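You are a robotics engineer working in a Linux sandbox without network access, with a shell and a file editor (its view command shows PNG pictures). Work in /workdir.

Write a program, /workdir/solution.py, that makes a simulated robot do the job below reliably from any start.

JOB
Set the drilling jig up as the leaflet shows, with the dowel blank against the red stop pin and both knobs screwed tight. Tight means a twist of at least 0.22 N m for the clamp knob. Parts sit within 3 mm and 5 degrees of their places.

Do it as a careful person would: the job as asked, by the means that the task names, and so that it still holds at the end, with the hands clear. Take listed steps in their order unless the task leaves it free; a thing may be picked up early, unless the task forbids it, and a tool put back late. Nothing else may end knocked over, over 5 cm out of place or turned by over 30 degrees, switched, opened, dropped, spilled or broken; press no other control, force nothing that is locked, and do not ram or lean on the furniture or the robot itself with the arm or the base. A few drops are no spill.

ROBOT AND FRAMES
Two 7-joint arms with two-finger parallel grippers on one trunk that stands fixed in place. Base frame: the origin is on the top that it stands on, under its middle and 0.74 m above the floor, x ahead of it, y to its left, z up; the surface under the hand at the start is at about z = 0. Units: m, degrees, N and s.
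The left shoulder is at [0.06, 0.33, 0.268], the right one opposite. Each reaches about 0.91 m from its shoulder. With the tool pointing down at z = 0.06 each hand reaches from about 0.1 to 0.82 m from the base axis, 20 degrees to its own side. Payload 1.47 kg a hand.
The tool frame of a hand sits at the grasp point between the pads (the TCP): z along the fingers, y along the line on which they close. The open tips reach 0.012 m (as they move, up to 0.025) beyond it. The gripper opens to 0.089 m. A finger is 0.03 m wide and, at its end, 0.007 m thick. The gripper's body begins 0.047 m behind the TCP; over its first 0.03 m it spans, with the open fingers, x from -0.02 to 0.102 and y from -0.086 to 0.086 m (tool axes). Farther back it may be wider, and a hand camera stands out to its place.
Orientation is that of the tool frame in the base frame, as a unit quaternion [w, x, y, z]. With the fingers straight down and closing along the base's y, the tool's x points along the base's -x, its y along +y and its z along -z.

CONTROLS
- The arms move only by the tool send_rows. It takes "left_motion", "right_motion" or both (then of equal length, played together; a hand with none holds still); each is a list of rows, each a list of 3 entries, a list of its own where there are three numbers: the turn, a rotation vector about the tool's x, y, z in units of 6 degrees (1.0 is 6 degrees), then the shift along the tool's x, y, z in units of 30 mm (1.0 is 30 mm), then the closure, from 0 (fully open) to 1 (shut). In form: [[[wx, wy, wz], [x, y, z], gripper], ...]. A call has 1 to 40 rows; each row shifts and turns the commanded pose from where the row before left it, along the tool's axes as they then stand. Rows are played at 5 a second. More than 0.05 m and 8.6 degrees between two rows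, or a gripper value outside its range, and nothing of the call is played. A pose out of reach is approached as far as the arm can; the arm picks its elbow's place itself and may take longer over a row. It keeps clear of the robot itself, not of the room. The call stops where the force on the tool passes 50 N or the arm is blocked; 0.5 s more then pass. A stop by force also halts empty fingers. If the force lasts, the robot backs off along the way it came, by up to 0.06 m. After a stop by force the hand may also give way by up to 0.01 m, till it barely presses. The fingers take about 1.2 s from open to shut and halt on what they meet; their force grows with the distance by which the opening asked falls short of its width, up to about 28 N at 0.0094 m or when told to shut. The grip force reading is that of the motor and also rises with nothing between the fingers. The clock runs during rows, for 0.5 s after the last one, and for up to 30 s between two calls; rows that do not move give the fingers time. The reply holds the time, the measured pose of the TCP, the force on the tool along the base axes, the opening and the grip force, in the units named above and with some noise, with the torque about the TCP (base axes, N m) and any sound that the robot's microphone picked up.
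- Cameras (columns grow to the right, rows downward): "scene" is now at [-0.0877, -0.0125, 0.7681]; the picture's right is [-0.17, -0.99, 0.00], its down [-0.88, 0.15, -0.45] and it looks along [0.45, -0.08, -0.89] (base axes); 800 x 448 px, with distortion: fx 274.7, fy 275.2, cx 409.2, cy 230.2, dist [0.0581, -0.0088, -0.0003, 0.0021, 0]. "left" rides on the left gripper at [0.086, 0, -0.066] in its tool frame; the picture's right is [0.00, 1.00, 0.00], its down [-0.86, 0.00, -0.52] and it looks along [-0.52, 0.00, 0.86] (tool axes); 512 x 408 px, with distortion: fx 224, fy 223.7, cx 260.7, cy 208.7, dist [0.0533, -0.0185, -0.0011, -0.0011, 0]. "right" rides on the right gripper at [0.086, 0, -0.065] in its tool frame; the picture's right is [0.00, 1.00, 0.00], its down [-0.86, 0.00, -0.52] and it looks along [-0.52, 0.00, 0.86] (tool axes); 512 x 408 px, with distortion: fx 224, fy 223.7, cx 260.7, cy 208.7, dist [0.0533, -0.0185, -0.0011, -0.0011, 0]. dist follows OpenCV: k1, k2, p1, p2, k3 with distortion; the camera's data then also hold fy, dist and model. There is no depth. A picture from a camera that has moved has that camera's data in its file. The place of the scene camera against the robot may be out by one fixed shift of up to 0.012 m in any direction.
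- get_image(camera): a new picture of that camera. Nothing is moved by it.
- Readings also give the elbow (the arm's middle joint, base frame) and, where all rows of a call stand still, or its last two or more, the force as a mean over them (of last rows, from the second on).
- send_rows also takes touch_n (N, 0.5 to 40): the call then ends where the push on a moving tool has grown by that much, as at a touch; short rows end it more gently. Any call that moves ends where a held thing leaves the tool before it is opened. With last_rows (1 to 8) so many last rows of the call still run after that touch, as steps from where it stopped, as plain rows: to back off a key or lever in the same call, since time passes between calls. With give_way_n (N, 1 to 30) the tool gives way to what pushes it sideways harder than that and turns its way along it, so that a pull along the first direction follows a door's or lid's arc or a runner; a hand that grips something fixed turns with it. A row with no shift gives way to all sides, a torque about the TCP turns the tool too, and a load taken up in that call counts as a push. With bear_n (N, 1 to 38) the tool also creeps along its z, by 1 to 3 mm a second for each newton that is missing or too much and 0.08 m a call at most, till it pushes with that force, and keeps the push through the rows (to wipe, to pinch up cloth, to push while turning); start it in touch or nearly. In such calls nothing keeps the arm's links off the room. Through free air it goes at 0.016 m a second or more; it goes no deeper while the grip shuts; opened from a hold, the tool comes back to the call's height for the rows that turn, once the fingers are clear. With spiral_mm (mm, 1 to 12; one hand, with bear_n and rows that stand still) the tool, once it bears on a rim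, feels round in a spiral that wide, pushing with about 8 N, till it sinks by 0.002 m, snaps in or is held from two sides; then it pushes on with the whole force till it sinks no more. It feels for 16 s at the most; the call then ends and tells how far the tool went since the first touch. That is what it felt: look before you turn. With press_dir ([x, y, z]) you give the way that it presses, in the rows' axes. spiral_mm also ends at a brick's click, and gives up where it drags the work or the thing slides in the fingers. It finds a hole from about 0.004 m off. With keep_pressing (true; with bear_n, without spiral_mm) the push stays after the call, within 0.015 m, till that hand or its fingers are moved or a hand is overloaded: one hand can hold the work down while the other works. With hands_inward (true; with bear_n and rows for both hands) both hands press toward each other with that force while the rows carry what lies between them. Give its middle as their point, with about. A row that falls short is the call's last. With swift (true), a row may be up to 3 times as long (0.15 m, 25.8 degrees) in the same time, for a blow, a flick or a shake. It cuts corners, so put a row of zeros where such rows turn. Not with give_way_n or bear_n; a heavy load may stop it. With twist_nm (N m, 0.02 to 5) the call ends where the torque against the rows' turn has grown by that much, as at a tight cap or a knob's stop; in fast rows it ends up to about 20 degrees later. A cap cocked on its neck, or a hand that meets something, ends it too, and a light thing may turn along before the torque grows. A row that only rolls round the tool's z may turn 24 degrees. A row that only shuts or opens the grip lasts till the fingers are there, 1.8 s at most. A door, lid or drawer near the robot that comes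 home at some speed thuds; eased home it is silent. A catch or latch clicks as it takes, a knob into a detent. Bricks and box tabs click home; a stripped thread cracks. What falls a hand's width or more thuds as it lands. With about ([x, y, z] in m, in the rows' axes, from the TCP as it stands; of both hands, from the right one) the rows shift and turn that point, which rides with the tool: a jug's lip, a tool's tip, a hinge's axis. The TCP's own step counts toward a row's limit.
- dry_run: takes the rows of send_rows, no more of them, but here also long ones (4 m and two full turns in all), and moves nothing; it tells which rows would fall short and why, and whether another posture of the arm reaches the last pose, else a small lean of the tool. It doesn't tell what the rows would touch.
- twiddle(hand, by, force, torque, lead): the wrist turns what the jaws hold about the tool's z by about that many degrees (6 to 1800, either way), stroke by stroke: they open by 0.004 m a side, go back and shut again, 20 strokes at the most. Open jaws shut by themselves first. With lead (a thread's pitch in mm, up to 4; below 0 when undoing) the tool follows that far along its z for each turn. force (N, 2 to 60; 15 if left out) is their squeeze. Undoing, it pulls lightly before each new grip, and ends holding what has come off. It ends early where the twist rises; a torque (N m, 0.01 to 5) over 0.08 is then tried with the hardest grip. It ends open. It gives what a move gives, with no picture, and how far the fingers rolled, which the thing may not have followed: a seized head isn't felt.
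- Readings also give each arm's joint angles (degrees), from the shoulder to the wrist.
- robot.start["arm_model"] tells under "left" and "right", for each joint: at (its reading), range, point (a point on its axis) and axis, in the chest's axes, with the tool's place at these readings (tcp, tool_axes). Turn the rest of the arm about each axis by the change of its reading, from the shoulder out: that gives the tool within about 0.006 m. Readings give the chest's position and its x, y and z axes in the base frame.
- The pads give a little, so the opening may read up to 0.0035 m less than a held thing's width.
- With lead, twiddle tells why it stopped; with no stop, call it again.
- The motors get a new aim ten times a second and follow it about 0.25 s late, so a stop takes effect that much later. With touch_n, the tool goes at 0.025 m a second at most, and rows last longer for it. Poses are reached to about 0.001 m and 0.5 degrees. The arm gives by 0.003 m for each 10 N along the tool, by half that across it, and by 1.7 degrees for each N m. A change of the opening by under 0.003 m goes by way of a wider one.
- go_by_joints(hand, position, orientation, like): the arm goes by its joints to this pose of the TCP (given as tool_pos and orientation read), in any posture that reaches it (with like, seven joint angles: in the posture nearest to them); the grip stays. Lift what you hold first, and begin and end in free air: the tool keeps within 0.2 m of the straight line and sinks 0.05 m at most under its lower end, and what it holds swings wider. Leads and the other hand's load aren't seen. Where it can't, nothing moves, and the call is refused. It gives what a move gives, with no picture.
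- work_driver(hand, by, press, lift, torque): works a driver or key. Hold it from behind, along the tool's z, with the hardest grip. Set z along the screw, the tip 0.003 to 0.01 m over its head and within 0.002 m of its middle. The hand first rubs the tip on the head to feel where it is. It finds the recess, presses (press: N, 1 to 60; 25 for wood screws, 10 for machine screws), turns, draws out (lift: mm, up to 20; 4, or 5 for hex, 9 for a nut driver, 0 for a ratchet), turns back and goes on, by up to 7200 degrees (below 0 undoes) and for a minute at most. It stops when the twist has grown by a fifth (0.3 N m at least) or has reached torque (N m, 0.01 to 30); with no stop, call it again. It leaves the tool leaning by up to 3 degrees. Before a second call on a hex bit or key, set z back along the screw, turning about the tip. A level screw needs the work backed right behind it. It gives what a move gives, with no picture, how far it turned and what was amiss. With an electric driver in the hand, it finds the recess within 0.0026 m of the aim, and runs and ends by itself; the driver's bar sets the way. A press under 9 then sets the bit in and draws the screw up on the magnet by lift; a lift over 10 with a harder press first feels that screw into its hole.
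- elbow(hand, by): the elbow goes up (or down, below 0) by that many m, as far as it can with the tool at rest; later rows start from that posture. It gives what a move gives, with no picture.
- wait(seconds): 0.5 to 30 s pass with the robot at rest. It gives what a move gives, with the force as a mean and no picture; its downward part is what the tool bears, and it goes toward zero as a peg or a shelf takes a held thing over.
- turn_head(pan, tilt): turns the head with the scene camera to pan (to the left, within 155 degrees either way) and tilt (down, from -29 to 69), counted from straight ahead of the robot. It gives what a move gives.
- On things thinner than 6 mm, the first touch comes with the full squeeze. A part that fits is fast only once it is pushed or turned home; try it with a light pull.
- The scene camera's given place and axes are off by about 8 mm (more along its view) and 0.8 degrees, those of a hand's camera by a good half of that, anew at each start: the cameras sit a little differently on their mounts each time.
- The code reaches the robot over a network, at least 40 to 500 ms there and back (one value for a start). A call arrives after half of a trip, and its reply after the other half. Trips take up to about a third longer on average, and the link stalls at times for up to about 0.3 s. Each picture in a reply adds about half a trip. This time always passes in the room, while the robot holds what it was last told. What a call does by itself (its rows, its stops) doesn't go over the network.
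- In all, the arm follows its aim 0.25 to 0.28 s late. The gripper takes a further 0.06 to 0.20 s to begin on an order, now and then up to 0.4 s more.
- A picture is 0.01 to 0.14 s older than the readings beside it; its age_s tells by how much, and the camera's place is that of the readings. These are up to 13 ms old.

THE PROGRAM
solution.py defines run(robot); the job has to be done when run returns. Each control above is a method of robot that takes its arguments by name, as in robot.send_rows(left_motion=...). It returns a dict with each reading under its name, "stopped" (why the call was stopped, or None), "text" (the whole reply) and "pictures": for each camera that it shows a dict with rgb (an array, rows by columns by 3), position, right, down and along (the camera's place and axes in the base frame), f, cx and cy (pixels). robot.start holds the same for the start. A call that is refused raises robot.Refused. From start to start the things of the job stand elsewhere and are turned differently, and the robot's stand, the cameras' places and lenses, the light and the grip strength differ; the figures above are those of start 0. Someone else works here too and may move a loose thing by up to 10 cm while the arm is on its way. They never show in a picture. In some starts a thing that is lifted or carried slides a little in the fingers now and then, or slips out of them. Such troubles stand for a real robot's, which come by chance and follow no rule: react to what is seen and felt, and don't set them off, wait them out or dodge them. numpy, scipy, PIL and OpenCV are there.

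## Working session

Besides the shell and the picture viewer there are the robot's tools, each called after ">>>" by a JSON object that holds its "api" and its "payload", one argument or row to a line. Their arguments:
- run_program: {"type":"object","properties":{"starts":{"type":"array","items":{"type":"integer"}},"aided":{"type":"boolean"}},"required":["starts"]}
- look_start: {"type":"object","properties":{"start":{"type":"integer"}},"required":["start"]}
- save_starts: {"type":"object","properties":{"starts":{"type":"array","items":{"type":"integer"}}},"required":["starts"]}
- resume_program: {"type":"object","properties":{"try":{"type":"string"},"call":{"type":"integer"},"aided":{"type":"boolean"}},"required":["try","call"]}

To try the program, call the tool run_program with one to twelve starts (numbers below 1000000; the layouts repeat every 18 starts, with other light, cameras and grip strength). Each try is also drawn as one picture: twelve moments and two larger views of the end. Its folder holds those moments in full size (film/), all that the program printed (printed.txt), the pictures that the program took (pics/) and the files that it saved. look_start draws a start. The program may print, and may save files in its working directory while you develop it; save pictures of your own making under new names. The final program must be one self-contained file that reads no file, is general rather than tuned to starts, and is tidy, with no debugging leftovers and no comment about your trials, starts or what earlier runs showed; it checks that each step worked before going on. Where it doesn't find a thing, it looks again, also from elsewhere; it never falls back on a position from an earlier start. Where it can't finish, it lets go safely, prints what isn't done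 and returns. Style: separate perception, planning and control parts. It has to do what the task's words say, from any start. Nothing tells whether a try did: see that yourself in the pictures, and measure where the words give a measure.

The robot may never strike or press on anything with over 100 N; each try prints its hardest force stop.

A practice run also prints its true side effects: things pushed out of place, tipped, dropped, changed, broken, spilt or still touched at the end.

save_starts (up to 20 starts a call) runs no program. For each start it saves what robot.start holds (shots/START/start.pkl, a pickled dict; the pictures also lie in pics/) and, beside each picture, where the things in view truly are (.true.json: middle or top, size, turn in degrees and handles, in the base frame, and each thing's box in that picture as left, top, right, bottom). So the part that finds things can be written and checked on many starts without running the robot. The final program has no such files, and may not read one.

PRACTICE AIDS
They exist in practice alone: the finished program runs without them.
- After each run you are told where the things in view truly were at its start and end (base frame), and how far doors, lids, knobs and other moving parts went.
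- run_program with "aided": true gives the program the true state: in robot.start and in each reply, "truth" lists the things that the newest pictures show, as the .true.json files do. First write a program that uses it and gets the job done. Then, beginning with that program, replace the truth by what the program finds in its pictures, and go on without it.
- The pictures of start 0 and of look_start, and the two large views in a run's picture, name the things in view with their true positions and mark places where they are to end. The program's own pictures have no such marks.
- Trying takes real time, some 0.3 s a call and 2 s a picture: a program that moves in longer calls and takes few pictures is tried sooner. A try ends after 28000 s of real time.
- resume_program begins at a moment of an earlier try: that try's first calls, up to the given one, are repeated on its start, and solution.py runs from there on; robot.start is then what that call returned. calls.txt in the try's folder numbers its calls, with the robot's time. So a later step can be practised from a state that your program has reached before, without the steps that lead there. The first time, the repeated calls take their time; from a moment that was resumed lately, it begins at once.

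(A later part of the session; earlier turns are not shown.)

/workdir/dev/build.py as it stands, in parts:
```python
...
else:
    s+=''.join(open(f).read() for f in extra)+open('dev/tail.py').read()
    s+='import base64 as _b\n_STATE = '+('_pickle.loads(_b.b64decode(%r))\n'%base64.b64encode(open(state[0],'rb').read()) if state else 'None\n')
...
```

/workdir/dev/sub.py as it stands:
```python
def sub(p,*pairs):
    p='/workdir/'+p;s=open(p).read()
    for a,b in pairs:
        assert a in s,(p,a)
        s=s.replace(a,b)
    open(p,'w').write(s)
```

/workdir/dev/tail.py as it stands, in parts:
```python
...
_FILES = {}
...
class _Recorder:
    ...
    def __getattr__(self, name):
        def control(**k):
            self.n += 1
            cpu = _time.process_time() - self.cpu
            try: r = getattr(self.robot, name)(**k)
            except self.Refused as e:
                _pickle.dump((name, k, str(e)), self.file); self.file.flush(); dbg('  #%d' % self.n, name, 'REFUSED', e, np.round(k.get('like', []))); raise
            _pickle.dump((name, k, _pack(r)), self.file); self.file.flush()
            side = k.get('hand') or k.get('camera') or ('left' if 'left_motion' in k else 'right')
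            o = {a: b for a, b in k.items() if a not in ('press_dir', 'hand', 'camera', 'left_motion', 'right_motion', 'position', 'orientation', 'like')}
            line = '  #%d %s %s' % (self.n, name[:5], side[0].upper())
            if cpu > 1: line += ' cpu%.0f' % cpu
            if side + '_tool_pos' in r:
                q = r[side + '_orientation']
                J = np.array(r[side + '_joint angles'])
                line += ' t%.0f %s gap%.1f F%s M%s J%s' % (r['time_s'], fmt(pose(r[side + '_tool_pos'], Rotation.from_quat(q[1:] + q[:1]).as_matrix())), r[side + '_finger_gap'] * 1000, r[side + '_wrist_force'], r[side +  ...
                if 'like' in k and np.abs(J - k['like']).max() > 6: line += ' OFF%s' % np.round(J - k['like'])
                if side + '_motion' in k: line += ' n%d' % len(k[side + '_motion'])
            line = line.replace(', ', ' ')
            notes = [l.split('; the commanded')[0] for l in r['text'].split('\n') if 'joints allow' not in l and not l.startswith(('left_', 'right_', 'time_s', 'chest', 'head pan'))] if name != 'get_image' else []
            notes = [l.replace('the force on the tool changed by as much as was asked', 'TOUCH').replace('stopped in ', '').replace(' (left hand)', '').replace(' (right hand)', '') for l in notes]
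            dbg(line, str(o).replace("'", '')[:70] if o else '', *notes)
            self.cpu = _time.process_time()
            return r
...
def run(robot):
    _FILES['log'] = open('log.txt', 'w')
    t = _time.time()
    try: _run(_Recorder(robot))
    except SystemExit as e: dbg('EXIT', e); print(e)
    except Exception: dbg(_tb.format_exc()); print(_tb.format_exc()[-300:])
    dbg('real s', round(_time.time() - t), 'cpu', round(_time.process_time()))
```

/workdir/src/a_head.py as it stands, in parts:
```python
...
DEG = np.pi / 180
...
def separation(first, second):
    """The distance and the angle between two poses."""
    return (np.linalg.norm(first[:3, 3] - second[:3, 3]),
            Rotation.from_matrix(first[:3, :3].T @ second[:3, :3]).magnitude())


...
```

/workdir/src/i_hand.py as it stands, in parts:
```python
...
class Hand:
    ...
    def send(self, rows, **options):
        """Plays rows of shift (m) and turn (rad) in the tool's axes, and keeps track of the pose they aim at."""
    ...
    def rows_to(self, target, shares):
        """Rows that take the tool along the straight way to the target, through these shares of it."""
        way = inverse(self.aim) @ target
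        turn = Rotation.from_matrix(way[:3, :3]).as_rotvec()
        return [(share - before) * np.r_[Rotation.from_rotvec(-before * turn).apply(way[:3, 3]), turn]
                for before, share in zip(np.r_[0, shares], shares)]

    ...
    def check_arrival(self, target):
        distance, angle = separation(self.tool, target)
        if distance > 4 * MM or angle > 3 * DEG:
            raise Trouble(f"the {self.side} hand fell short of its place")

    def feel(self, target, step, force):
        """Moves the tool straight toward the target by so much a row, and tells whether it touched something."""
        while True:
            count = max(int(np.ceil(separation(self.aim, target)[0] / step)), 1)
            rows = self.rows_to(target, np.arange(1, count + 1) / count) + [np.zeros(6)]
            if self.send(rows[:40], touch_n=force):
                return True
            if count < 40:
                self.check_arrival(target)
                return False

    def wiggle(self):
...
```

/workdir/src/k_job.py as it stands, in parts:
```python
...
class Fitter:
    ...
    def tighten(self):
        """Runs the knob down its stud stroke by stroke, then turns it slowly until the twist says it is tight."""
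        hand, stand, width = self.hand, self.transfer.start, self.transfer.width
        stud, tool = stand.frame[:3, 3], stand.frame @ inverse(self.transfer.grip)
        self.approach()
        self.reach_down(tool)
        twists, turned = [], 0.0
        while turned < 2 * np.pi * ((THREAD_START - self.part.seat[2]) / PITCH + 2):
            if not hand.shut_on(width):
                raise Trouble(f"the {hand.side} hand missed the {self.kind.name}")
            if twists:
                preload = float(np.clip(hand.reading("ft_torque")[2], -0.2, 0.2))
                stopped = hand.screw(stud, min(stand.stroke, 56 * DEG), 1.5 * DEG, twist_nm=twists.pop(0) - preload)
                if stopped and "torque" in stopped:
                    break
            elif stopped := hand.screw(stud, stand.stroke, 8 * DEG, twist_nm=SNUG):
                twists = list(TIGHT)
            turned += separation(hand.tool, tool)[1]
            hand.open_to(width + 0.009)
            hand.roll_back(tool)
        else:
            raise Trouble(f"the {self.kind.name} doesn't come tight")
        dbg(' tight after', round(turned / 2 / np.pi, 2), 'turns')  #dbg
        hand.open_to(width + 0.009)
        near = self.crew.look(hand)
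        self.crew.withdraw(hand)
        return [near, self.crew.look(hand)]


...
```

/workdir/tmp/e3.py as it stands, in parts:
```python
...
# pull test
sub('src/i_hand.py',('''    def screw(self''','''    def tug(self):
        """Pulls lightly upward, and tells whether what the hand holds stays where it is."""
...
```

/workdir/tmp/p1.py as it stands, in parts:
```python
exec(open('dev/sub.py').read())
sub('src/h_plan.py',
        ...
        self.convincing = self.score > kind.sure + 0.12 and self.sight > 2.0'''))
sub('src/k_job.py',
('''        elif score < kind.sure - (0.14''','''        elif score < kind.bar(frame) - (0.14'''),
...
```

```bash
cd /workdir && grep -nE "XX|!!|==|spot" runs/020_start313/log.txt | cut -c1-250 | head -40; sed -n '1,400p' runs/020_start313/log.txt | tail -150 | cut -c1-230 | head -0; wc -l runs/020_start313/log.txt; tail -8 runs/020_start313/log.txt | cut -c1-250
```

```text
1:XX plan [(4, 'lift'), (6, 'descent'), (0, 'lift'), (2, 'descent')]
103:== 54 backer
117:XX drop backer lift [429.9 168.4 26.9 | -107.7 0.0 -0.0]
120:!! the backer slipped out of the left hand
122:== 64 backer
136: spot backer [444.4 165.4 0.0 | 63.1 0.0 -0.0] 0.67 3.7 [443.5 165.8 -0.3 | 63.1 0.3 2.1] 0.62 3.6 [444.4 165.5 28.8 | 63.1 0.0 180.0] 0.66 2.4
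137:XX spot cpu 25 [444. 165.  14.] truth [(array([444., 165.,  15.]), array([ 0., 29.]), 63.0)]
138:== 74 backer
178:== 99 tail cradle
212:== 119 stop pin
232:XX drop stop pin descent [335.3 -7.9 81.7 | -59.8 -0.1 0.2]
235:!! the stop pin slipped out of the right hand
238:== 136 stop pin
253: spot stop pin [335.9 -6.3 34.6 | -91.2 -86.1 180.0] 0.67 2.8 [336.0 -6.2 35.0 | -91.2 -85.6 180.0] 0.67 2.8 [336.0 -6.2 35.5 | -91.3 -84.8 180.0] 0.66 2.8
254:XX spot cpu 14 [335. -34.  33.] truth [(array([336., -36.,  32.]), array([24., 40.]), 90.0)]
255:== 146 stop pin
306:== 162 stop pin
351:!! the left hand fell short of its place
5225 runs/020_start313/log.txt
  #5058 send_ L t44090 [173.1 -95.5 95.0 | -150.3 40.8 -180.0] gap11.6 F[0.0 0.7 -0.5] M[0.02 0.01 0.0] J[64 24 31 116 -46 77 -31] n40 {touch_n: 3}
  #5059 send_ L t44099 [173.1 -95.6 95.0 | -150.3 40.8 -180.0] gap11.6 F[-0.3 0.2 0.1] M[-0.02 0.01 0.01] J[64 24 31 116 -46 77 -31] n40 {touch_n: 3}
  #5060 send_ L t44108 [173.1 -95.5 95.0 | -150.3 40.8 -180.0] gap11.6 F[0.3 0.2 -0.1] M[-0.02 0.0 0.0] J[64 24 31 116 -46 77 -31] n40 {touch_n: 3}
  #5061 send_ L t44117 [173.1 -95.6 95.0 | -150.3 40.8 -180.0] gap11.6 F[0.1 0.0 -0.6] M[0.0 0.0 0.02] J[64 24 31 116 -46 77 -31] n40 {touch_n: 3}
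  #5062 send_ L t44126 [173.1 -95.6 95.0 | -150.3 40.8 -180.0] gap11.6 F[-0.1 -0.5 -0.9] M[-0.02 0.01 -0.04] J[64 24 31 116 -46 77 -31] n40 {touch_n: 3}
  #5063 send_ L t44135 [173.1 -95.6 95.0 | -150.3 40.8 -180.0] gap11.6 F[1.2 -0.4 -0.4] M[0.04 0.04 0.02] J[64 24 31 116 -46 77 -31] n40 {touch_n: 3}
  #5064 send_ L t44144 [173.1 -95.6 95.0 | -150.3 40.8 -180.0] gap11.6 F[0.0 0.3 0.2] M[0.02 0.02 0.0] J[64 24 31 116 -46 77 -31] n40 {touch_n: 3}
  #5065 send_ L t44153 [173.1 -95.6 95.0 | -150.3 40.8 -180.0] gap11.6 F[0.1 -0.4 -0.4] M[0.01 0.04 -0.01] J[64 24 31 116 -46 77 -31] n40 {touch_n: 3}
```

```bash
cd /workdir && for s in 311 312; do echo "#### $s"; grep -nE "XX|!!|spot|seen|pushed" runs/020_start$s/log.txt | cut -c1-330 | tail -42; done
```

```text
#### 311
133:XX spot cpu 25 [350. 196.  14.] truth [(array([350., 196.,  15.]), array([ 0., 29.]), -76.0)]
143: seen [349.8 195.9 -0.0 | -75.9 0.0 -0.0] [-0.3 -0.3 -0.0 | 0.2 0.0 -0.0] 0.73 sight 1.15
181: seen [152.7 -410.6 -0.0 | -24.9 0.0 -0.0] [-0.1 -0.3 -0.0 | 0.1 -0.0 0.0] 0.66 sight 1.02
210: seen [459.1 -267.0 4.0 | -60.0 0.0 -0.0] [-0.2 0.2 -0.0 | -0.0 -0.0 -0.0] 0.71 sight 1.03
222:XX drop stop pin descent [335.1 -7.6 60.7 | -15.2 -0.0 -0.1]
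225:!! the stop pin slipped out of the right hand
243: spot stop pin [346.3 16.3 25.2 | 93.2 -69.3 180.0] 0.65 2.9 [346.3 16.3 25.5 | 93.2 -69.2 -180.0] 0.64 2.9 [346.3 16.1 24.7 | 93.2 -70.3 180.0] 0.64 2.9
244:XX spot cpu 16 [345.  43.  15.] truth [(array([345.,  44.,  15.]), array([-3., 32.]), -24.0)]
260: seen [346.9 16.7 25.2 | 93.3 -69.3 180.0] [0.1 0.6 0.3 | -0.0 0.0 0.1] 0.61 sight 0.95
308: seen [467.3 -41.6 12.0 | -80.4 -0.0 0.0] [1.8 -0.1 -0.0 | 0.1 -0.0 0.0] 0.82 sight 0.8
316:XX drop dowel blank carry [446.7 -64.2 98.5 | -81.9 0.0 -0.2]
319:!! the dowel blank slipped out of the left hand
334: pushed? dowel rest [-1.8 -11.6 -0.0 | 3.9 0.0 -0.0] 0.12 0.37
335: spot dowel blank [465.1 -69.9 2.8 | 70.3 -2.0 0.0] 0.76 2.7 [465.0 -69.9 2.7 | 70.3 -2.0 0.0] 0.75 2.7 [464.3 -69.9 0.0 | 70.8 -0.0 0.0] 0.64 2.7
336:XX spot cpu 19 [465. -70.  19.] truth [(array([465., -71.,  20.]), array([-4., 45.]), -110.0)]
355: seen [465.6 -69.4 2.8 | 70.3 -2.0 0.0] [0.6 -0.3 -0.0 | 0.0 -0.0 0.0] 0.88 sight 0.73
402: seen [235.5 142.5 -0.0 | 29.1 -0.0 0.0] [-0.5 0.7 -0.0 | 0.0 -0.0 0.0] 0.88 sight 1.36
437: seen [231.3 -290.6 -0.0 | -75.0 -0.0 0.0] [0.5 -0.3 -0.0 | -0.0 -0.0 0.0] 0.74 sight 0.93
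442:XX drop drill bushing lift [231.0 -290.7 65.6 | -75.0 -0.0 0.0]
445:!! the drill bushing slipped out of the left hand
463: spot drill bushing [209.3 -228.1 30.3 | -180.0 0.0 -180.0] 0.62 3.1 [209.1 -227.5 29.9 | -67.2 -3.3 -180.0] 0.56 3.0 [210.7 -227.8 -0.0 | -0.0 0.0 -0.0] 0.38 2.8
464:XX spot cpu 42 [ 209. -228.   15.] truth [(array([ 210., -228.,   16.]), array([ 0., 31.]), 165.0), (array([ 519., -456.,   16.]), array([ 0., 31.]), -163.0)]
499: seen [210.0 -228.3 30.3 | 150.0 0.0 -180.0] [-0.7 0.2 0.0 | 0.0 -0.0 -0.0] 0.7 sight 1.05
503:!! the left hand missed the drill bushing
522: spot drill bushing [209.4 -228.3 30.3 | -180.0 -0.0 -180.0] 0.60 3.1 [209.2 -227.8 30.1 | -74.2 -2.9 180.0] 0.55 3.1 [208.9 -229.7 0.0 | 0.0 -0.0 0.0] 0.46 2.6
523:XX spot cpu 41 [ 209. -228.   15.] truth [(array([ 210., -228.,   16.]), array([ 0., 31.]), 165.0), (array([ 519., -456.,   16.]), array([ 0., 31.]), -163.0)]
542: seen [209.4 -227.8 30.3 | -60.0 0.0 180.0] [-0.5 -0.3 0.0 | -0.0 -0.0 0.0] 0.73 sight 1.05
546:!! the right hand missed the drill bushing
567: spot drill bushing [209.1 -227.9 30.3 | -180.0 0.0 -180.0] 0.55 3.0 [208.5 -227.7 29.1 | -41.8 -2.2 180.0] 0.49 3.0 [339.4 -239.1 26.6 | -179.4 -87.9 180.0] 0.62 0.9
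568:XX spot cpu 54 [ 209. -228.   15.] truth [(array([ 210., -228.,   16.]), array([ 0., 31.]), 165.0), (array([ 519., -456.,   16.]), array([ 0., 31.]), -163.0)]
582: seen [209.2 -227.6 30.3 | -90.0 0.0 -180.0] [-0.3 -0.1 0.0 | 0.0 -0.0 -0.0] 0.73 sight 1.05
586:!! the right hand missed the drill bushing
606: spot drill bushing [209.2 -228.0 30.3 | -180.0 0.0 -180.0] 0.59 3.1 [208.6 -228.1 29.6 | -9.6 -2.2 -180.0] 0.54 3.1 [209.6 -225.5 -0.0 | 0.0 0.0 0.0] 0.39 2.8
607:XX spot cpu 43 [ 209. -228.   15.] truth [(array([ 209., -228.,   16.]), array([ 0., 31.]), 165.0), (array([ 519., -456.,   16.]), array([ 0., 31.]), -163.0)]
621:!! the right arm was stopped (right hand): the arm was blocked; the commanded pose is now the measured one
640: seen [209.1 -227.6 30.3 | -60.0 -0.0 -180.0] [-0.4 -0.1 0.0 | 0.0 -0.0 0.0] 0.72 sight 1.05
644:!! the right hand missed the drill bushing
664: spot drill bushing [209.1 -228.1 30.3 | 180.0 0.0 180.0] 0.59 3.1 [208.8 -228.2 29.6 | -13.8 -2.0 -180.0] 0.54 3.1 [207.9 -226.3 0.0 | 0.0 0.0 -0.0] 0.40 2.8
665:XX spot cpu 54 [ 209. -228.   15.] truth [(array([ 209., -228.,   16.]), array([ 0., 31.]), 165.0), (array([ 519., -456.,   16.]), array([ 0., 31.]), -163.0)]
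686: seen [210.0 -228.9 30.3 | 150.0 0.0 180.0] [-1.2 -0.1 0.0 | -0.0 -0.0 -0.0] 0.7 sight 1.05
690:!! the left hand missed the drill bushing
693:!! XX DEFEAT too many tries came to nothing
#### 312
402: seen [243.5 235.2 -0.0 | 43.6 0.0 0.0] [0.4 0.6 -0.0 | -0.0 0.0 0.0] 0.86 sight 1.37
441: seen [262.4 -232.1 -0.0 | -75.0 -0.0 -0.0] [1.2 -0.4 -0.0 | 0.0 0.0 -0.0] 0.72 sight 0.93
474: seen [228.7 53.9 -0.0 | -15.0 0.0 -0.0] [-0.2 -0.0 -0.0 | 0.0 0.0 0.0] 0.71 sight 0.93
508: seen [261.0 -293.0 -0.0 | -75.0 0.0 -0.0] [0.1 -0.2 0.0 | 0.0 0.0 0.0] 0.82 sight 0.99
546: seen [468.9 -210.4 -0.0 | 45.0 0.0 -0.0] [-0.0 -0.4 -0.0 | -0.0 -0.0 0.0] 0.81 sight 0.99
551:XX drop washer lift [468.7 -211.0 28.5 | 45.0 0.0 -0.0]
554:!! the washer slipped out of the right hand
570: spot washer [479.1 -201.9 0.0 | 0.0 0.0 -0.0] 0.88 2.9 [478.7 -202.2 0.6 | -152.7 -4.2 0.0] 0.84 2.9 [520.4 -167.2 7.6 | 180.0 -87.3 -0.0] 0.71 2.5
571:XX spot cpu 26 [ 479. -202.    4.] truth [(array([ 479., -202.,    4.]), array([0., 8.]), -139.0), (array([283.,  16.,  87.]), array([83., 91.]), 13.0)]
580: seen [479.7 -201.5 0.0 | 75.0 0.0 -0.0] [0.5 -0.4 0.0 | -0.0 -0.0 -0.0] 0.83 sight 0.99
611: seen [360.9 -216.5 -0.0 | 38.2 0.0 -0.0] [0.1 -0.6 0.0 | 0.6 0.0 -0.0] 0.81 sight 0.95
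616:XX drop clamp knob lift [361.4 -216.7 37.5 | 38.2 0.0 -0.0]
619:!! the clamp knob slipped out of the right hand
635: spot clamp knob [302.5 -255.6 17.6 | -113.5 0.0 -180.0] 0.80 3.1 [302.3 -255.7 17.0 | -115.2 1.2 -179.2] 0.74 3.1 [304.3 -255.0 -0.0 | 7.2 0.0 -0.0] 0.59 2.8
636:XX spot cpu 42 [ 303. -256.    9.] truth [(array([ 302., -256.,    9.]), array([ 0., 18.]), 124.0), (array([ 587., -299.,    9.]), array([ 0., 18.]), 155.0)]
651: seen [301.6 -256.2 17.6 | -175.4 0.0 180.0] [1.0 -0.5 -0.0 | 1.9 -0.0 -0.0] 0.61 sight 1.0
656:!! the right hand missed the clamp knob
673: spot clamp knob [216.3 -253.9 17.6 | -128.7 0.0 -180.0] 0.81 3.1 [216.3 -253.8 18.0 | -127.4 1.0 -178.0] 0.75 3.1 [218.1 -253.4 -0.0 | -9.9 0.0 -0.0] 0.60 2.8
674:XX spot cpu 35 [ 216. -254.    9.] truth [(array([ 216., -254.,    9.]), array([ 0., 18.]), 112.0), (array([ 587., -299.,    9.]), array([ 0., 18.]), 155.0)]
695: seen [215.7 -253.7 17.6 | 63.1 -0.0 180.0] [-0.2 -0.6 0.0 | -11.7 0.0 -0.0] 0.63 sight 0.84
739: seen [183.3 -89.2 16.7 | -87.4 -90.0 0.0] [0.0 3.3 -4.4 | 0.0 -0.0 2.6] 0.23 sight 1.09
740:!! the clamp knob isn't where it was
759: spot clamp knob [44.9 -41.0 93.6 | 24.5 5.9 125.4] 0.45 2.6 [47.6 -42.4 96.8 | 23.6 5.2 125.4] 0.42 2.6 [337.7 42.9 101.2 | 6.0 32.5 3.6] 0.54 1.1
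760:XX spot cpu 139 [ 47. -48.  89.] truth [(array([181., -82.,  16.]), array([-8., 40.]), -179.0), (array([ 587., -299.,    9.]), array([ 0., 18.]), 155.0)]
774: spot clamp knob [33.1 -69.8 79.5 | 21.4 -6.6 -72.3] 0.28 2.6 [29.7 -53.0 88.6 | 28.4 8.7 113.0] 0.26 2.2 [33.9 -69.6 80.1 | 27.4 11.4 -71.9] 0.27 2.7
775:XX spot cpu 91 False truth [(array([181., -82.,  16.]), array([-8., 40.]), -179.0), (array([ 587., -299.,    9.]), array([ 0., 18.]), 155.0)]
854: spot clamp knob [180.3 -91.5 16.7 | 90.7 90.0 0.0] 0.35 3.1 [180.7 -91.5 16.9 | 0.1 49.8 -90.7] 0.33 3.1 [179.7 -70.4 12.4 | -0.7 -3.1 85.2] 0.32 3.3
855:XX spot cpu 130 False truth [(array([181., -82.,  16.]), array([-8., 40.]), -179.0), (array([ 587., -299.,    9.]), array([ 0., 18.]), 155.0)]
922: spot clamp knob [41.3 -373.3 16.7 | -101.0 90.0 0.0] 0.49 1.1 [53.9 -283.6 16.7 | 84.8 90.0 0.0] 0.46 1.1 [55.4 -283.8 17.1 | -89.4 87.1 -174.3] 0.44 1.0
923:XX spot cpu 117 [  40. -382.   17.] truth [(array([181., -82.,  16.]), array([-8., 40.]), -179.0), (array([ 587., -299.,    9.]), array([ 0., 18.]), 155.0)]
925:!! no hand can take the clamp knob to its place
935: spot clamp knob [123.6 -470.0 10.1 | 9.4 -14.5 56.5] 0.65 1.2 [140.5 -470.6 9.0 | 35.5 -43.8 43.6] 0.66 1.1 [116.9 -465.9 16.7 | 10.0 -15.4 56.5] 0.65 1.1
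936:XX spot cpu 46 [ 124. -477.   15.] truth [(array([181., -82.,  16.]), array([-8., 40.]), -179.0), (array([ 587., -299.,    9.]), array([ 0., 18.]), 155.0)]
955: spot clamp knob [66.1 -484.5 27.1 | -25.4 41.0 -126.3] 0.73 1.2 [88.7 -485.4 25.5 | -14.2 26.6 -119.7] 0.73 1.2 [91.6 -485.6 25.0 | -14.1 26.2 -119.7] 0.72 1.2
956:XX spot cpu 40 [  66. -477.   23.] truth [(array([181., -82.,  16.]), array([-8., 40.]), -179.0), (array([ 587., -299.,    9.]), array([ 0., 18.]), 155.0)]
958:!! no hand can take the clamp knob to its place
1041: spot clamp knob [85.7 -59.5 64.6 | 48.4 5.5 -52.9] 0.25 3.2 [86.3 -58.6 64.7 | 48.1 3.9 -54.6] 0.23 3.1 [87.1 -60.4 66.6 | 27.1 -20.9 -50.5] 0.23 3.2
1042:XX spot cpu 106 False truth [(array([181., -82.,  16.]), array([-8., 40.]), -179.0), (array([ 587., -299.,    9.]), array([ 0., 18.]), 155.0)]
1068: spot clamp knob [132.8 -336.6 16.3 | 65.7 -27.5 -48.3] 0.60 3.4 [133.4 -336.5 17.0 | -1.6 -54.0 -0.2] 0.59 3.2 [114.2 -351.6 24.3 | 121.8 48.5 151.0] 0.57 2.9
1069:XX spot cpu 101 [ 126. -336.   21.] truth [(array([181., -82.,  16.]), array([-8., 40.]), -179.0), (array([ 587., -299.,    9.]), array([ 0., 18.]), 155.0)]
1097:!! the right hand fell short of its place
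1098:!! XX DEFEAT too many tries came to nothing
```

```bash
cd /workdir && cat > tmp/p2.py <<'EOF'
exec(open('dev/sub.py').read())
sub('src/i_hand.py',
('''        while True:
            count = max(int(np.ceil(separation(self.aim, target)[0] / step)), 1)
            rows = self.rows_to(target, np.arange(1, count + 1) / count) + [np.zeros(6)]
            if self.send(rows[:40], touch_n=force):
                return True
            if count < 40:
                self.check_arrival(target)
                return False
''','''        count = max(int(np.ceil(separation(self.aim, target)[0] / step)), 1)
        for left in range(count, -1, -40):
            rows = self.rows_to(target, np.arange(1, left + 1) / max(left, 1)) + [np.zeros(6)]
            if self.send(rows[:40], touch_n=force):
                return True
        self.check_arrival(target)
        return False
'''))
sub('src/k_job.py',
('''            turned += separation(hand.tool, tool)[1]
''','''            turned += max(separation(hand.tool, tool)[1], 20 * DEG)
'''))
sub('dev/tail.py',
('''            self.n += 1
''','''            self.n += 1
            if _time.time() - _FILES['t0'] > _FILES.get('limit', 1100): raise SystemExit('WATCHDOG')
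'''),
('''    t = _time.time()
''','''    t = _FILES['t0'] = _time.time()
'''))
EOF
python3 tmp/p2.py; grep -n "while " src/*.py; for s in 308 309 310 311 312; do tail -1 runs/020_start$s/log.txt; done; sed -n '255,358p' runs/020_start313/log.txt | grep -v option | cut -c1-250
```

```text
src/f_find.py:37:    while len(found) < count and scores.max() > 0:
src/h_plan.py:124:        while kept[-1] < len(way) - 1:
src/i_hand.py:146:            while done < 0.999:
src/j_crew.py:4:    """Both hands at work in the room: one moves while the other waits out of its way."""
src/k_job.py:324:        while turned < 2 * np.pi * ((THREAD_START - self.part.seat[2]) / PITCH + 2):
real s 1535 cpu 268
real s 1616 cpu 346
real s 1717 cpu 437
real s 1475 cpu 460
real s 2777 cpu 1416
== 146 stop pin
  #147 send_ R cpu21 t381 [349.8 -11.2 199.9 | 134.8 0.1 -179.8] gap24.2 F[0.0 0.4 -0.1] M[0.02 0.01 -0.02] J[51 -5 -3 128 0 58 -87] n2 
 go right [335.7 -19.6 151.2 | 88.8 -3.9 -180.0] [ 36.  -6.  12. 138.   5.  45. -45.] route 1
  #148 go_by R t383 [336.1 -19.4 151.2 | 88.5 -3.6 -179.9] gap24.2 F[0.7 -0.2 0.5] M[0.01 0.0 -0.03] J[39 -6 8 138 5 46 -44] 
  #149 send_ R t384 [335.8 -19.3 151.0 | 88.7 -3.6 -179.9] gap24.2 F[0.4 0.9 -0.1] M[0.0 0.0 0.02] J[39 -6 8 138 5 46 -45] n2 
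  #150 get_i R 
 seen [336.0 -5.7 34.6 | -91.1 -86.1 180.0] [-0.0 -0.0 -0.6 | -0.0 0.0 0.1] 0.76 sight 0.94
  #151 send_ R t386 [335.8 -19.3 151.0 | 88.7 -3.6 -179.9] gap24.2 F[-0.4 0.6 -0.5] M[-0.01 0.0 -0.01] J[39 -6 8 138 5 46 -45] n4 
  #152 send_ R t393 [335.6 -19.7 53.7 | 88.7 -3.6 -179.9] gap24.2 F[0.7 0.1 -0.7] M[0.0 -0.01 0.03] J[39 7 8 143 3 28 -44] n26 {touch_n: 5}
  #153 send_ R t395 [335.7 -19.6 54.0 | 88.7 -3.6 -179.9] gap12.1 F[0.5 -0.3 0.8] M[-0.03 -0.03 -0.02] J[39 7 8 143 3 28 -44] n2 
  #154 send_ R t399 [335.7 -20.1 151.2 | 88.7 -3.6 -179.9] gap12.1 F[0.6 0.0 -0.8] M[-0.01 0.01 0.02] J[38 -6 9 138 5 46 -45] n16 
 go right [213.9 -70.0 104.3 | 30.0 0.0 -180.0] [ 48. -21.  12. 160.   7.  41.  24.] route 1
  #155 go_by R t401 [214.5 -69.9 104.0 | 30.1 -0.1 179.9] gap12.1 F[-0.1 0.4 -0.9] M[0.02 -0.01 0.02] J[47 -21 13 160 7 41 24] 
  #156 send_ R t403 [214.4 -69.6 104.3 | 30.3 -0.1 179.9] gap12.1 F[-0.3 -0.8 -0.4] M[-0.03 0.01 -0.01] J[47 -21 13 160 7 41 24] n2 
  #157 get_i R 
   in hand [0.1 0.1 -0.2 | -0.0 0.2 -0.0] 0.46 [9.0 -0.0 -12.2 | -0.0 0.1 -0.0] 0.30 [11.5 -0.1 -12.5 | 0.0 -3.9 -0.0] 0.36
   at [78.2  0.2 -1.4] entry 5.0
  #158 send_ R t405 [213.3 -70.4 104.1 | 29.8 -0.1 179.9] gap12.1 F[-0.4 -1.0 0.0] M[0.0 0.02 0.0] J[47 -22 13 160 7 41 24] n4 
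  #159 send_ R t410 [213.1 -70.0 35.9 | 29.8 0.0 179.9] gap12.1 F[-0.1 0.3 -1.0] M[0.03 0.0 0.0] J[45 -7 15 163 4 24 27] n19 {touch_n: 4}
  #160 send_ R t413 [213.8 -69.6 27.2 | 29.8 -0.1 179.9] gap12.1 F[0.0 0.7 0.8] M[0.01 -0.04 0.02] J[45 -5 16 163 3 21 28] n17 {touch_n: 3} row 10: TOUCH
   at [ 1.1  0.4 -0.9] entry 5.0
   at [ 1.1  0.4 -0.9] entry 5.0
  #161 send_ R t415 [213.5 -70.5 27.0 | 29.8 -0.1 179.9] gap20.6 F[0.2 0.1 0.0] M[0.02 -0.03 0.0] J[45 -5 15 163 3 21 27] n2 
  #162 send_ R t419 [213.3 -70.4 107.0 | 29.8 -0.1 179.9] gap20.6 F[-0.3 0.4 0.0] M[0.02 -0.02 0.01] J[47 -22 14 160 8 42 24] n14 
== 162 stop pin
 go right [294.9 -244.5 440.0 | 20.0 0.0 -180.0] [ 40. -39. -10. 114.  -7. 104.  10.] route 1
  #163 go_by R cpu3 t424 [289.5 -101.5 277.5 | 27.7 -0.6 -179.9] gap20.6 F[0.1 -0.2 0.0] M[0.01 0.0 -0.01] J[42 -31 2 137 1 73 16] 
  #164 go_by R t426 [295.2 -244.4 440.4 | 19.8 -0.2 -179.8] gap20.6 F[-0.6 0.6 -0.4] M[-0.04 0.05 0.01] J[37 -39 -9 114 -6 104 9] 
  #165 send_ R t427 [295.1 -244.2 440.3 | 19.8 0.0 180.0] gap20.6 F[0.1 0.2 -0.5] M[-0.01 0.03 0.01] J[37 -39 -9 114 -6 104 9] n2 
  #166 send_ L t429 [219.6 271.9 439.9 | -20.0 -0.0 179.8] gap23.9 F[0.7 -0.7 -0.4] M[0.0 -0.03 0.0] J[19 -52 0 120 0 111 0] n2 
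 go left [180.0 -89.5 108.4 | -150.0 32.0 -180.0] [ 87.  14.   0. 122. -32.  64. -44.] route 1
  #167 go_by L t432 [316.9 96.0 317.4 | -76.0 15.2 -169.3] gap23.9 F[-0.4 -0.1 -0.7] M[-0.01 0.0 0.02] J[51 -19 2 121 -15 87 -23] 
  #168 go_by L t434 [180.7 -89.3 108.9 | -149.8 32.1 -179.9] gap23.9 F[-0.2 0.2 -0.3] M[-0.05 -0.01 0.02] J[84 14 3 122 -32 64 -43] 
  #169 send_ L t436 [180.6 -89.3 108.9 | -149.8 32.1 -179.9] gap23.9 F[-0.8 0.3 -0.1] M[0.0 0.01 0.02] J[84 14 3 122 -32 64 -43] n2 
  #170 get_i L 
 seen [224.8 -67.1 5.9 | -150.4 90.0 0.0] [0.0 2.9 1.2 | -0.0 -0.0 0.3] 0.47 sight 1.03
  #171 send_ L t439 [180.1 -92.0 108.5 | -150.3 32.1 -179.9] gap23.9 F[0.3 -0.4 -0.2] M[0.0 -0.04 -0.03] J[84 14 3 121 -33 64 -43] n4 
  #172 send_ L t444 [180.1 -93.3 30.5 | -150.3 32.1 -179.8] gap23.9 F[0.0 -0.2 -0.1] M[-0.01 0.05 -0.04] J[84 24 3 122 -37 55 -37] n21 {touch_n: 5}
  #173 send_ L t446 [180.1 -93.3 30.4 | -150.3 32.1 -179.9] gap11.9 F[0.9 -0.2 0.2] M[-0.01 0.03 0.02] J[84 24 3 122 -37 55 -37] n2 
  #174 send_ L t450 [179.7 -92.9 108.0 | -150.3 32.1 -179.8] gap11.9 F[-0.4 -0.2 0.0] M[-0.05 0.02 -0.02] J[83 15 5 121 -33 64 -43] n14 
 go left [313.9 4.4 173.2 | -30.0 -58.0 180.0] [ 84.   3.  -2. 164.  60. -51. -13.] route 3
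  #175 go_by L cpu1 t452 [134.0 -124.8 160.5 | -148.5 20.4 -171.0] gap11.9 F[0.1 0.6 0.1] M[0.02 0.03 0.0] J[82 5 8 124 -27 57 -44] 
  #176 go_by L t454 [170.6 -129.1 147.9 | -111.7 -13.0 -169.1] gap11.9 F[-1.0 -0.6 -0.6] M[-0.03 0.0 0.02] J[74 -2 2 140 -4 26 -30] 
  #177 go_by L t456 [292.7 -75.2 175.4 | -58.7 -38.6 176.9] gap11.9 F[1.6 -0.9 0.2] M[0.0 0.06 -0.04] J[77 -10 -14 156 17 -6 -15] 
  #178 go_by L t458 [313.7 4.7 173.3 | -29.8 -57.7 179.6] gap11.9 F[0.0 0.9 -0.1] M[-0.01 0.0 -0.01] J[82 2 0 165 59 -50 -13] 
  #179 send_ L t459 [313.8 4.8 173.2 | -30.0 -57.8 179.6] gap11.9 F[0.0 -0.1 -0.1] M[0.01 0.02 0.0] J[82 2 0 165 59 -50 -13] n2 
  #180 get_i L 
   in hand [0.0 0.0 -0.4 | -0.0 0.2 0.0] 0.52 [18.9 0.2 0.9 | -0.0 -19.2 0.0] 0.80 [15.8 0.2 10.0 | -0.0 -19.2 0.0] 0.74
  #181 send_ L t462 [314.1 4.8 182.4 | -30.0 -57.8 179.6] gap11.9 F[0.5 0.1 0.4] M[0.02 0.02 -0.02] J[82 0 0 164 62 -49 -16] n5 
 go left [180.0 -89.5 108.4 | -150.0 32.0 -180.0] [ 87.  14.   0. 122. -32.  64. -44.] route 3
  #182 go_by L cpu2 t466 [329.6 -150.6 210.2 | -46.3 -50.7 172.8] gap11.9 F[-0.9 0.5 0.1] M[0.01 -0.02 0.0] J[72 4 -3 144 31 -20 -15] 
  #183 go_by_joints REFUSED it found no way there; nothing moved [ 57.   8.  -0. 123.   1.   7. -14.]
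  #184 go_by L t468 [355.6 -186.8 231.9 | -61.0 -47.1 -179.6] gap11.9 F[-0.5 0.5 -0.4] M[0.01 -0.02 0.02] J[64 6 -1 133 16 -6 -15] 
  #185 go_by L t470 [403.8 -188.0 251.9 | -73.4 -40.4 -168.6] gap11.9 F[0.5 0.5 -1.7] M[-0.01 0.04 -0.01] J[56 8 0 123 0 8 -12] 
  #186 go_by L t472 [150.5 -109.6 140.0 | -130.8 10.9 -175.1] gap11.9 F[0.8 0.1 -0.2] M[0.0 0.02 0.01] J[82 5 1 126 -14 54 -39] 
  #187 go_by L t474 [180.2 -89.4 108.5 | -150.3 32.3 179.8] gap11.9 F[0.7 -0.2 -0.9] M[0.0 0.02 0.0] J[85 14 2 122 -32 64 -43] 
  #188 send_ L t475 [180.0 -89.6 108.4 | -150.0 32.1 180.0] gap11.9 F[-0.1 0.2 0.2] M[0.03 0.02 0.0] J[85 14 2 122 -32 64 -43] n2 
  #189 get_i L 
   in hand [-0.2 -0.0 -0.0 | -0.0 0.0 0.0] 0.66 [-0.3 -0.0 -12.7 | 0.0 -0.0 0.0] 0.44 [5.7 -0.1 11.4 | 0.0 -7.4 0.0] 0.48
   at [-64.6  -3.1  -5.6] entry 5.0
  #190 send_ L t478 [173.6 -95.0 99.3 | -150.3 40.8 -180.0] gap11.9 F[-0.2 -0.6 -0.1] M[0.0 0.01 -0.04] J[89 21 3 117 -37 71 -38] n6 
  #191 send_ L t480 [173.7 -95.0 99.3 | -150.3 40.7 -179.9] gap11.9 F[-0.2 -0.2 -0.4] M[0.0 0.02 0.01] J[89 21 3 117 -37 71 -38] n4 
!! the left hand fell short of its place
  #192 send_ L t489 [172.9 -95.7 96.0 | -150.3 40.7 -179.9] gap11.9 F[0.6 0.7 -0.2] M[0.0 0.0 0.04] J[64 24 31 116 -46 77 -31] n40 {touch_n: 3}
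  #193 send_ L t498 [172.9 -95.6 96.0 | -150.3 40.7 -179.9] gap11.9 F[-0.1 -0.3 -0.3] M[0.02 -0.01 0.04] J[64 24 31 116 -46 77 -31] n40 {touch_n: 3}
  #194 send_ L t507 [172.9 -95.7 96.0 | -150.3 40.7 -179.9] gap11.9 F[-0.1 -0.1 -0.4] M[0.0 -0.02 0.05] J[64 24 31 116 -46 77 -31] n40 {touch_n: 3}
  #195 send_ L t516 [172.9 -95.6 96.0 | -150.3 40.7 -179.9] gap11.9 F[-0.2 0.8 -0.4] M[-0.02 0.03 0.0] J[64 24 31 116 -46 77 -31] n40 {touch_n: 3}
  #196 send_ L t525 [172.9 -95.7 96.0 | -150.3 40.7 -179.9] gap11.9 F[0.4 0.8 0.4] M[0.0 0.01 0.0] J[64 24 31 116 -46 77 -31] n40 {touch_n: 3}
  #197 send_ L t534 [172.9 -95.7 96.0 | -150.3 40.7 -179.9] gap11.9 F[0.3 0.7 -0.9] M[0.01 0.03 0.01] J[64 24 31 116 -46 77 -31] n40 {touch_n: 3}
  #198 send_ L t543 [172.9 -95.7 96.0 | -150.3 40.7 -179.9] gap11.9 F[-0.8 0.2 -0.7] M[0.0 0.01 0.02] J[64 24 31 116 -46 77 -31] n40 {touch_n: 3}
```

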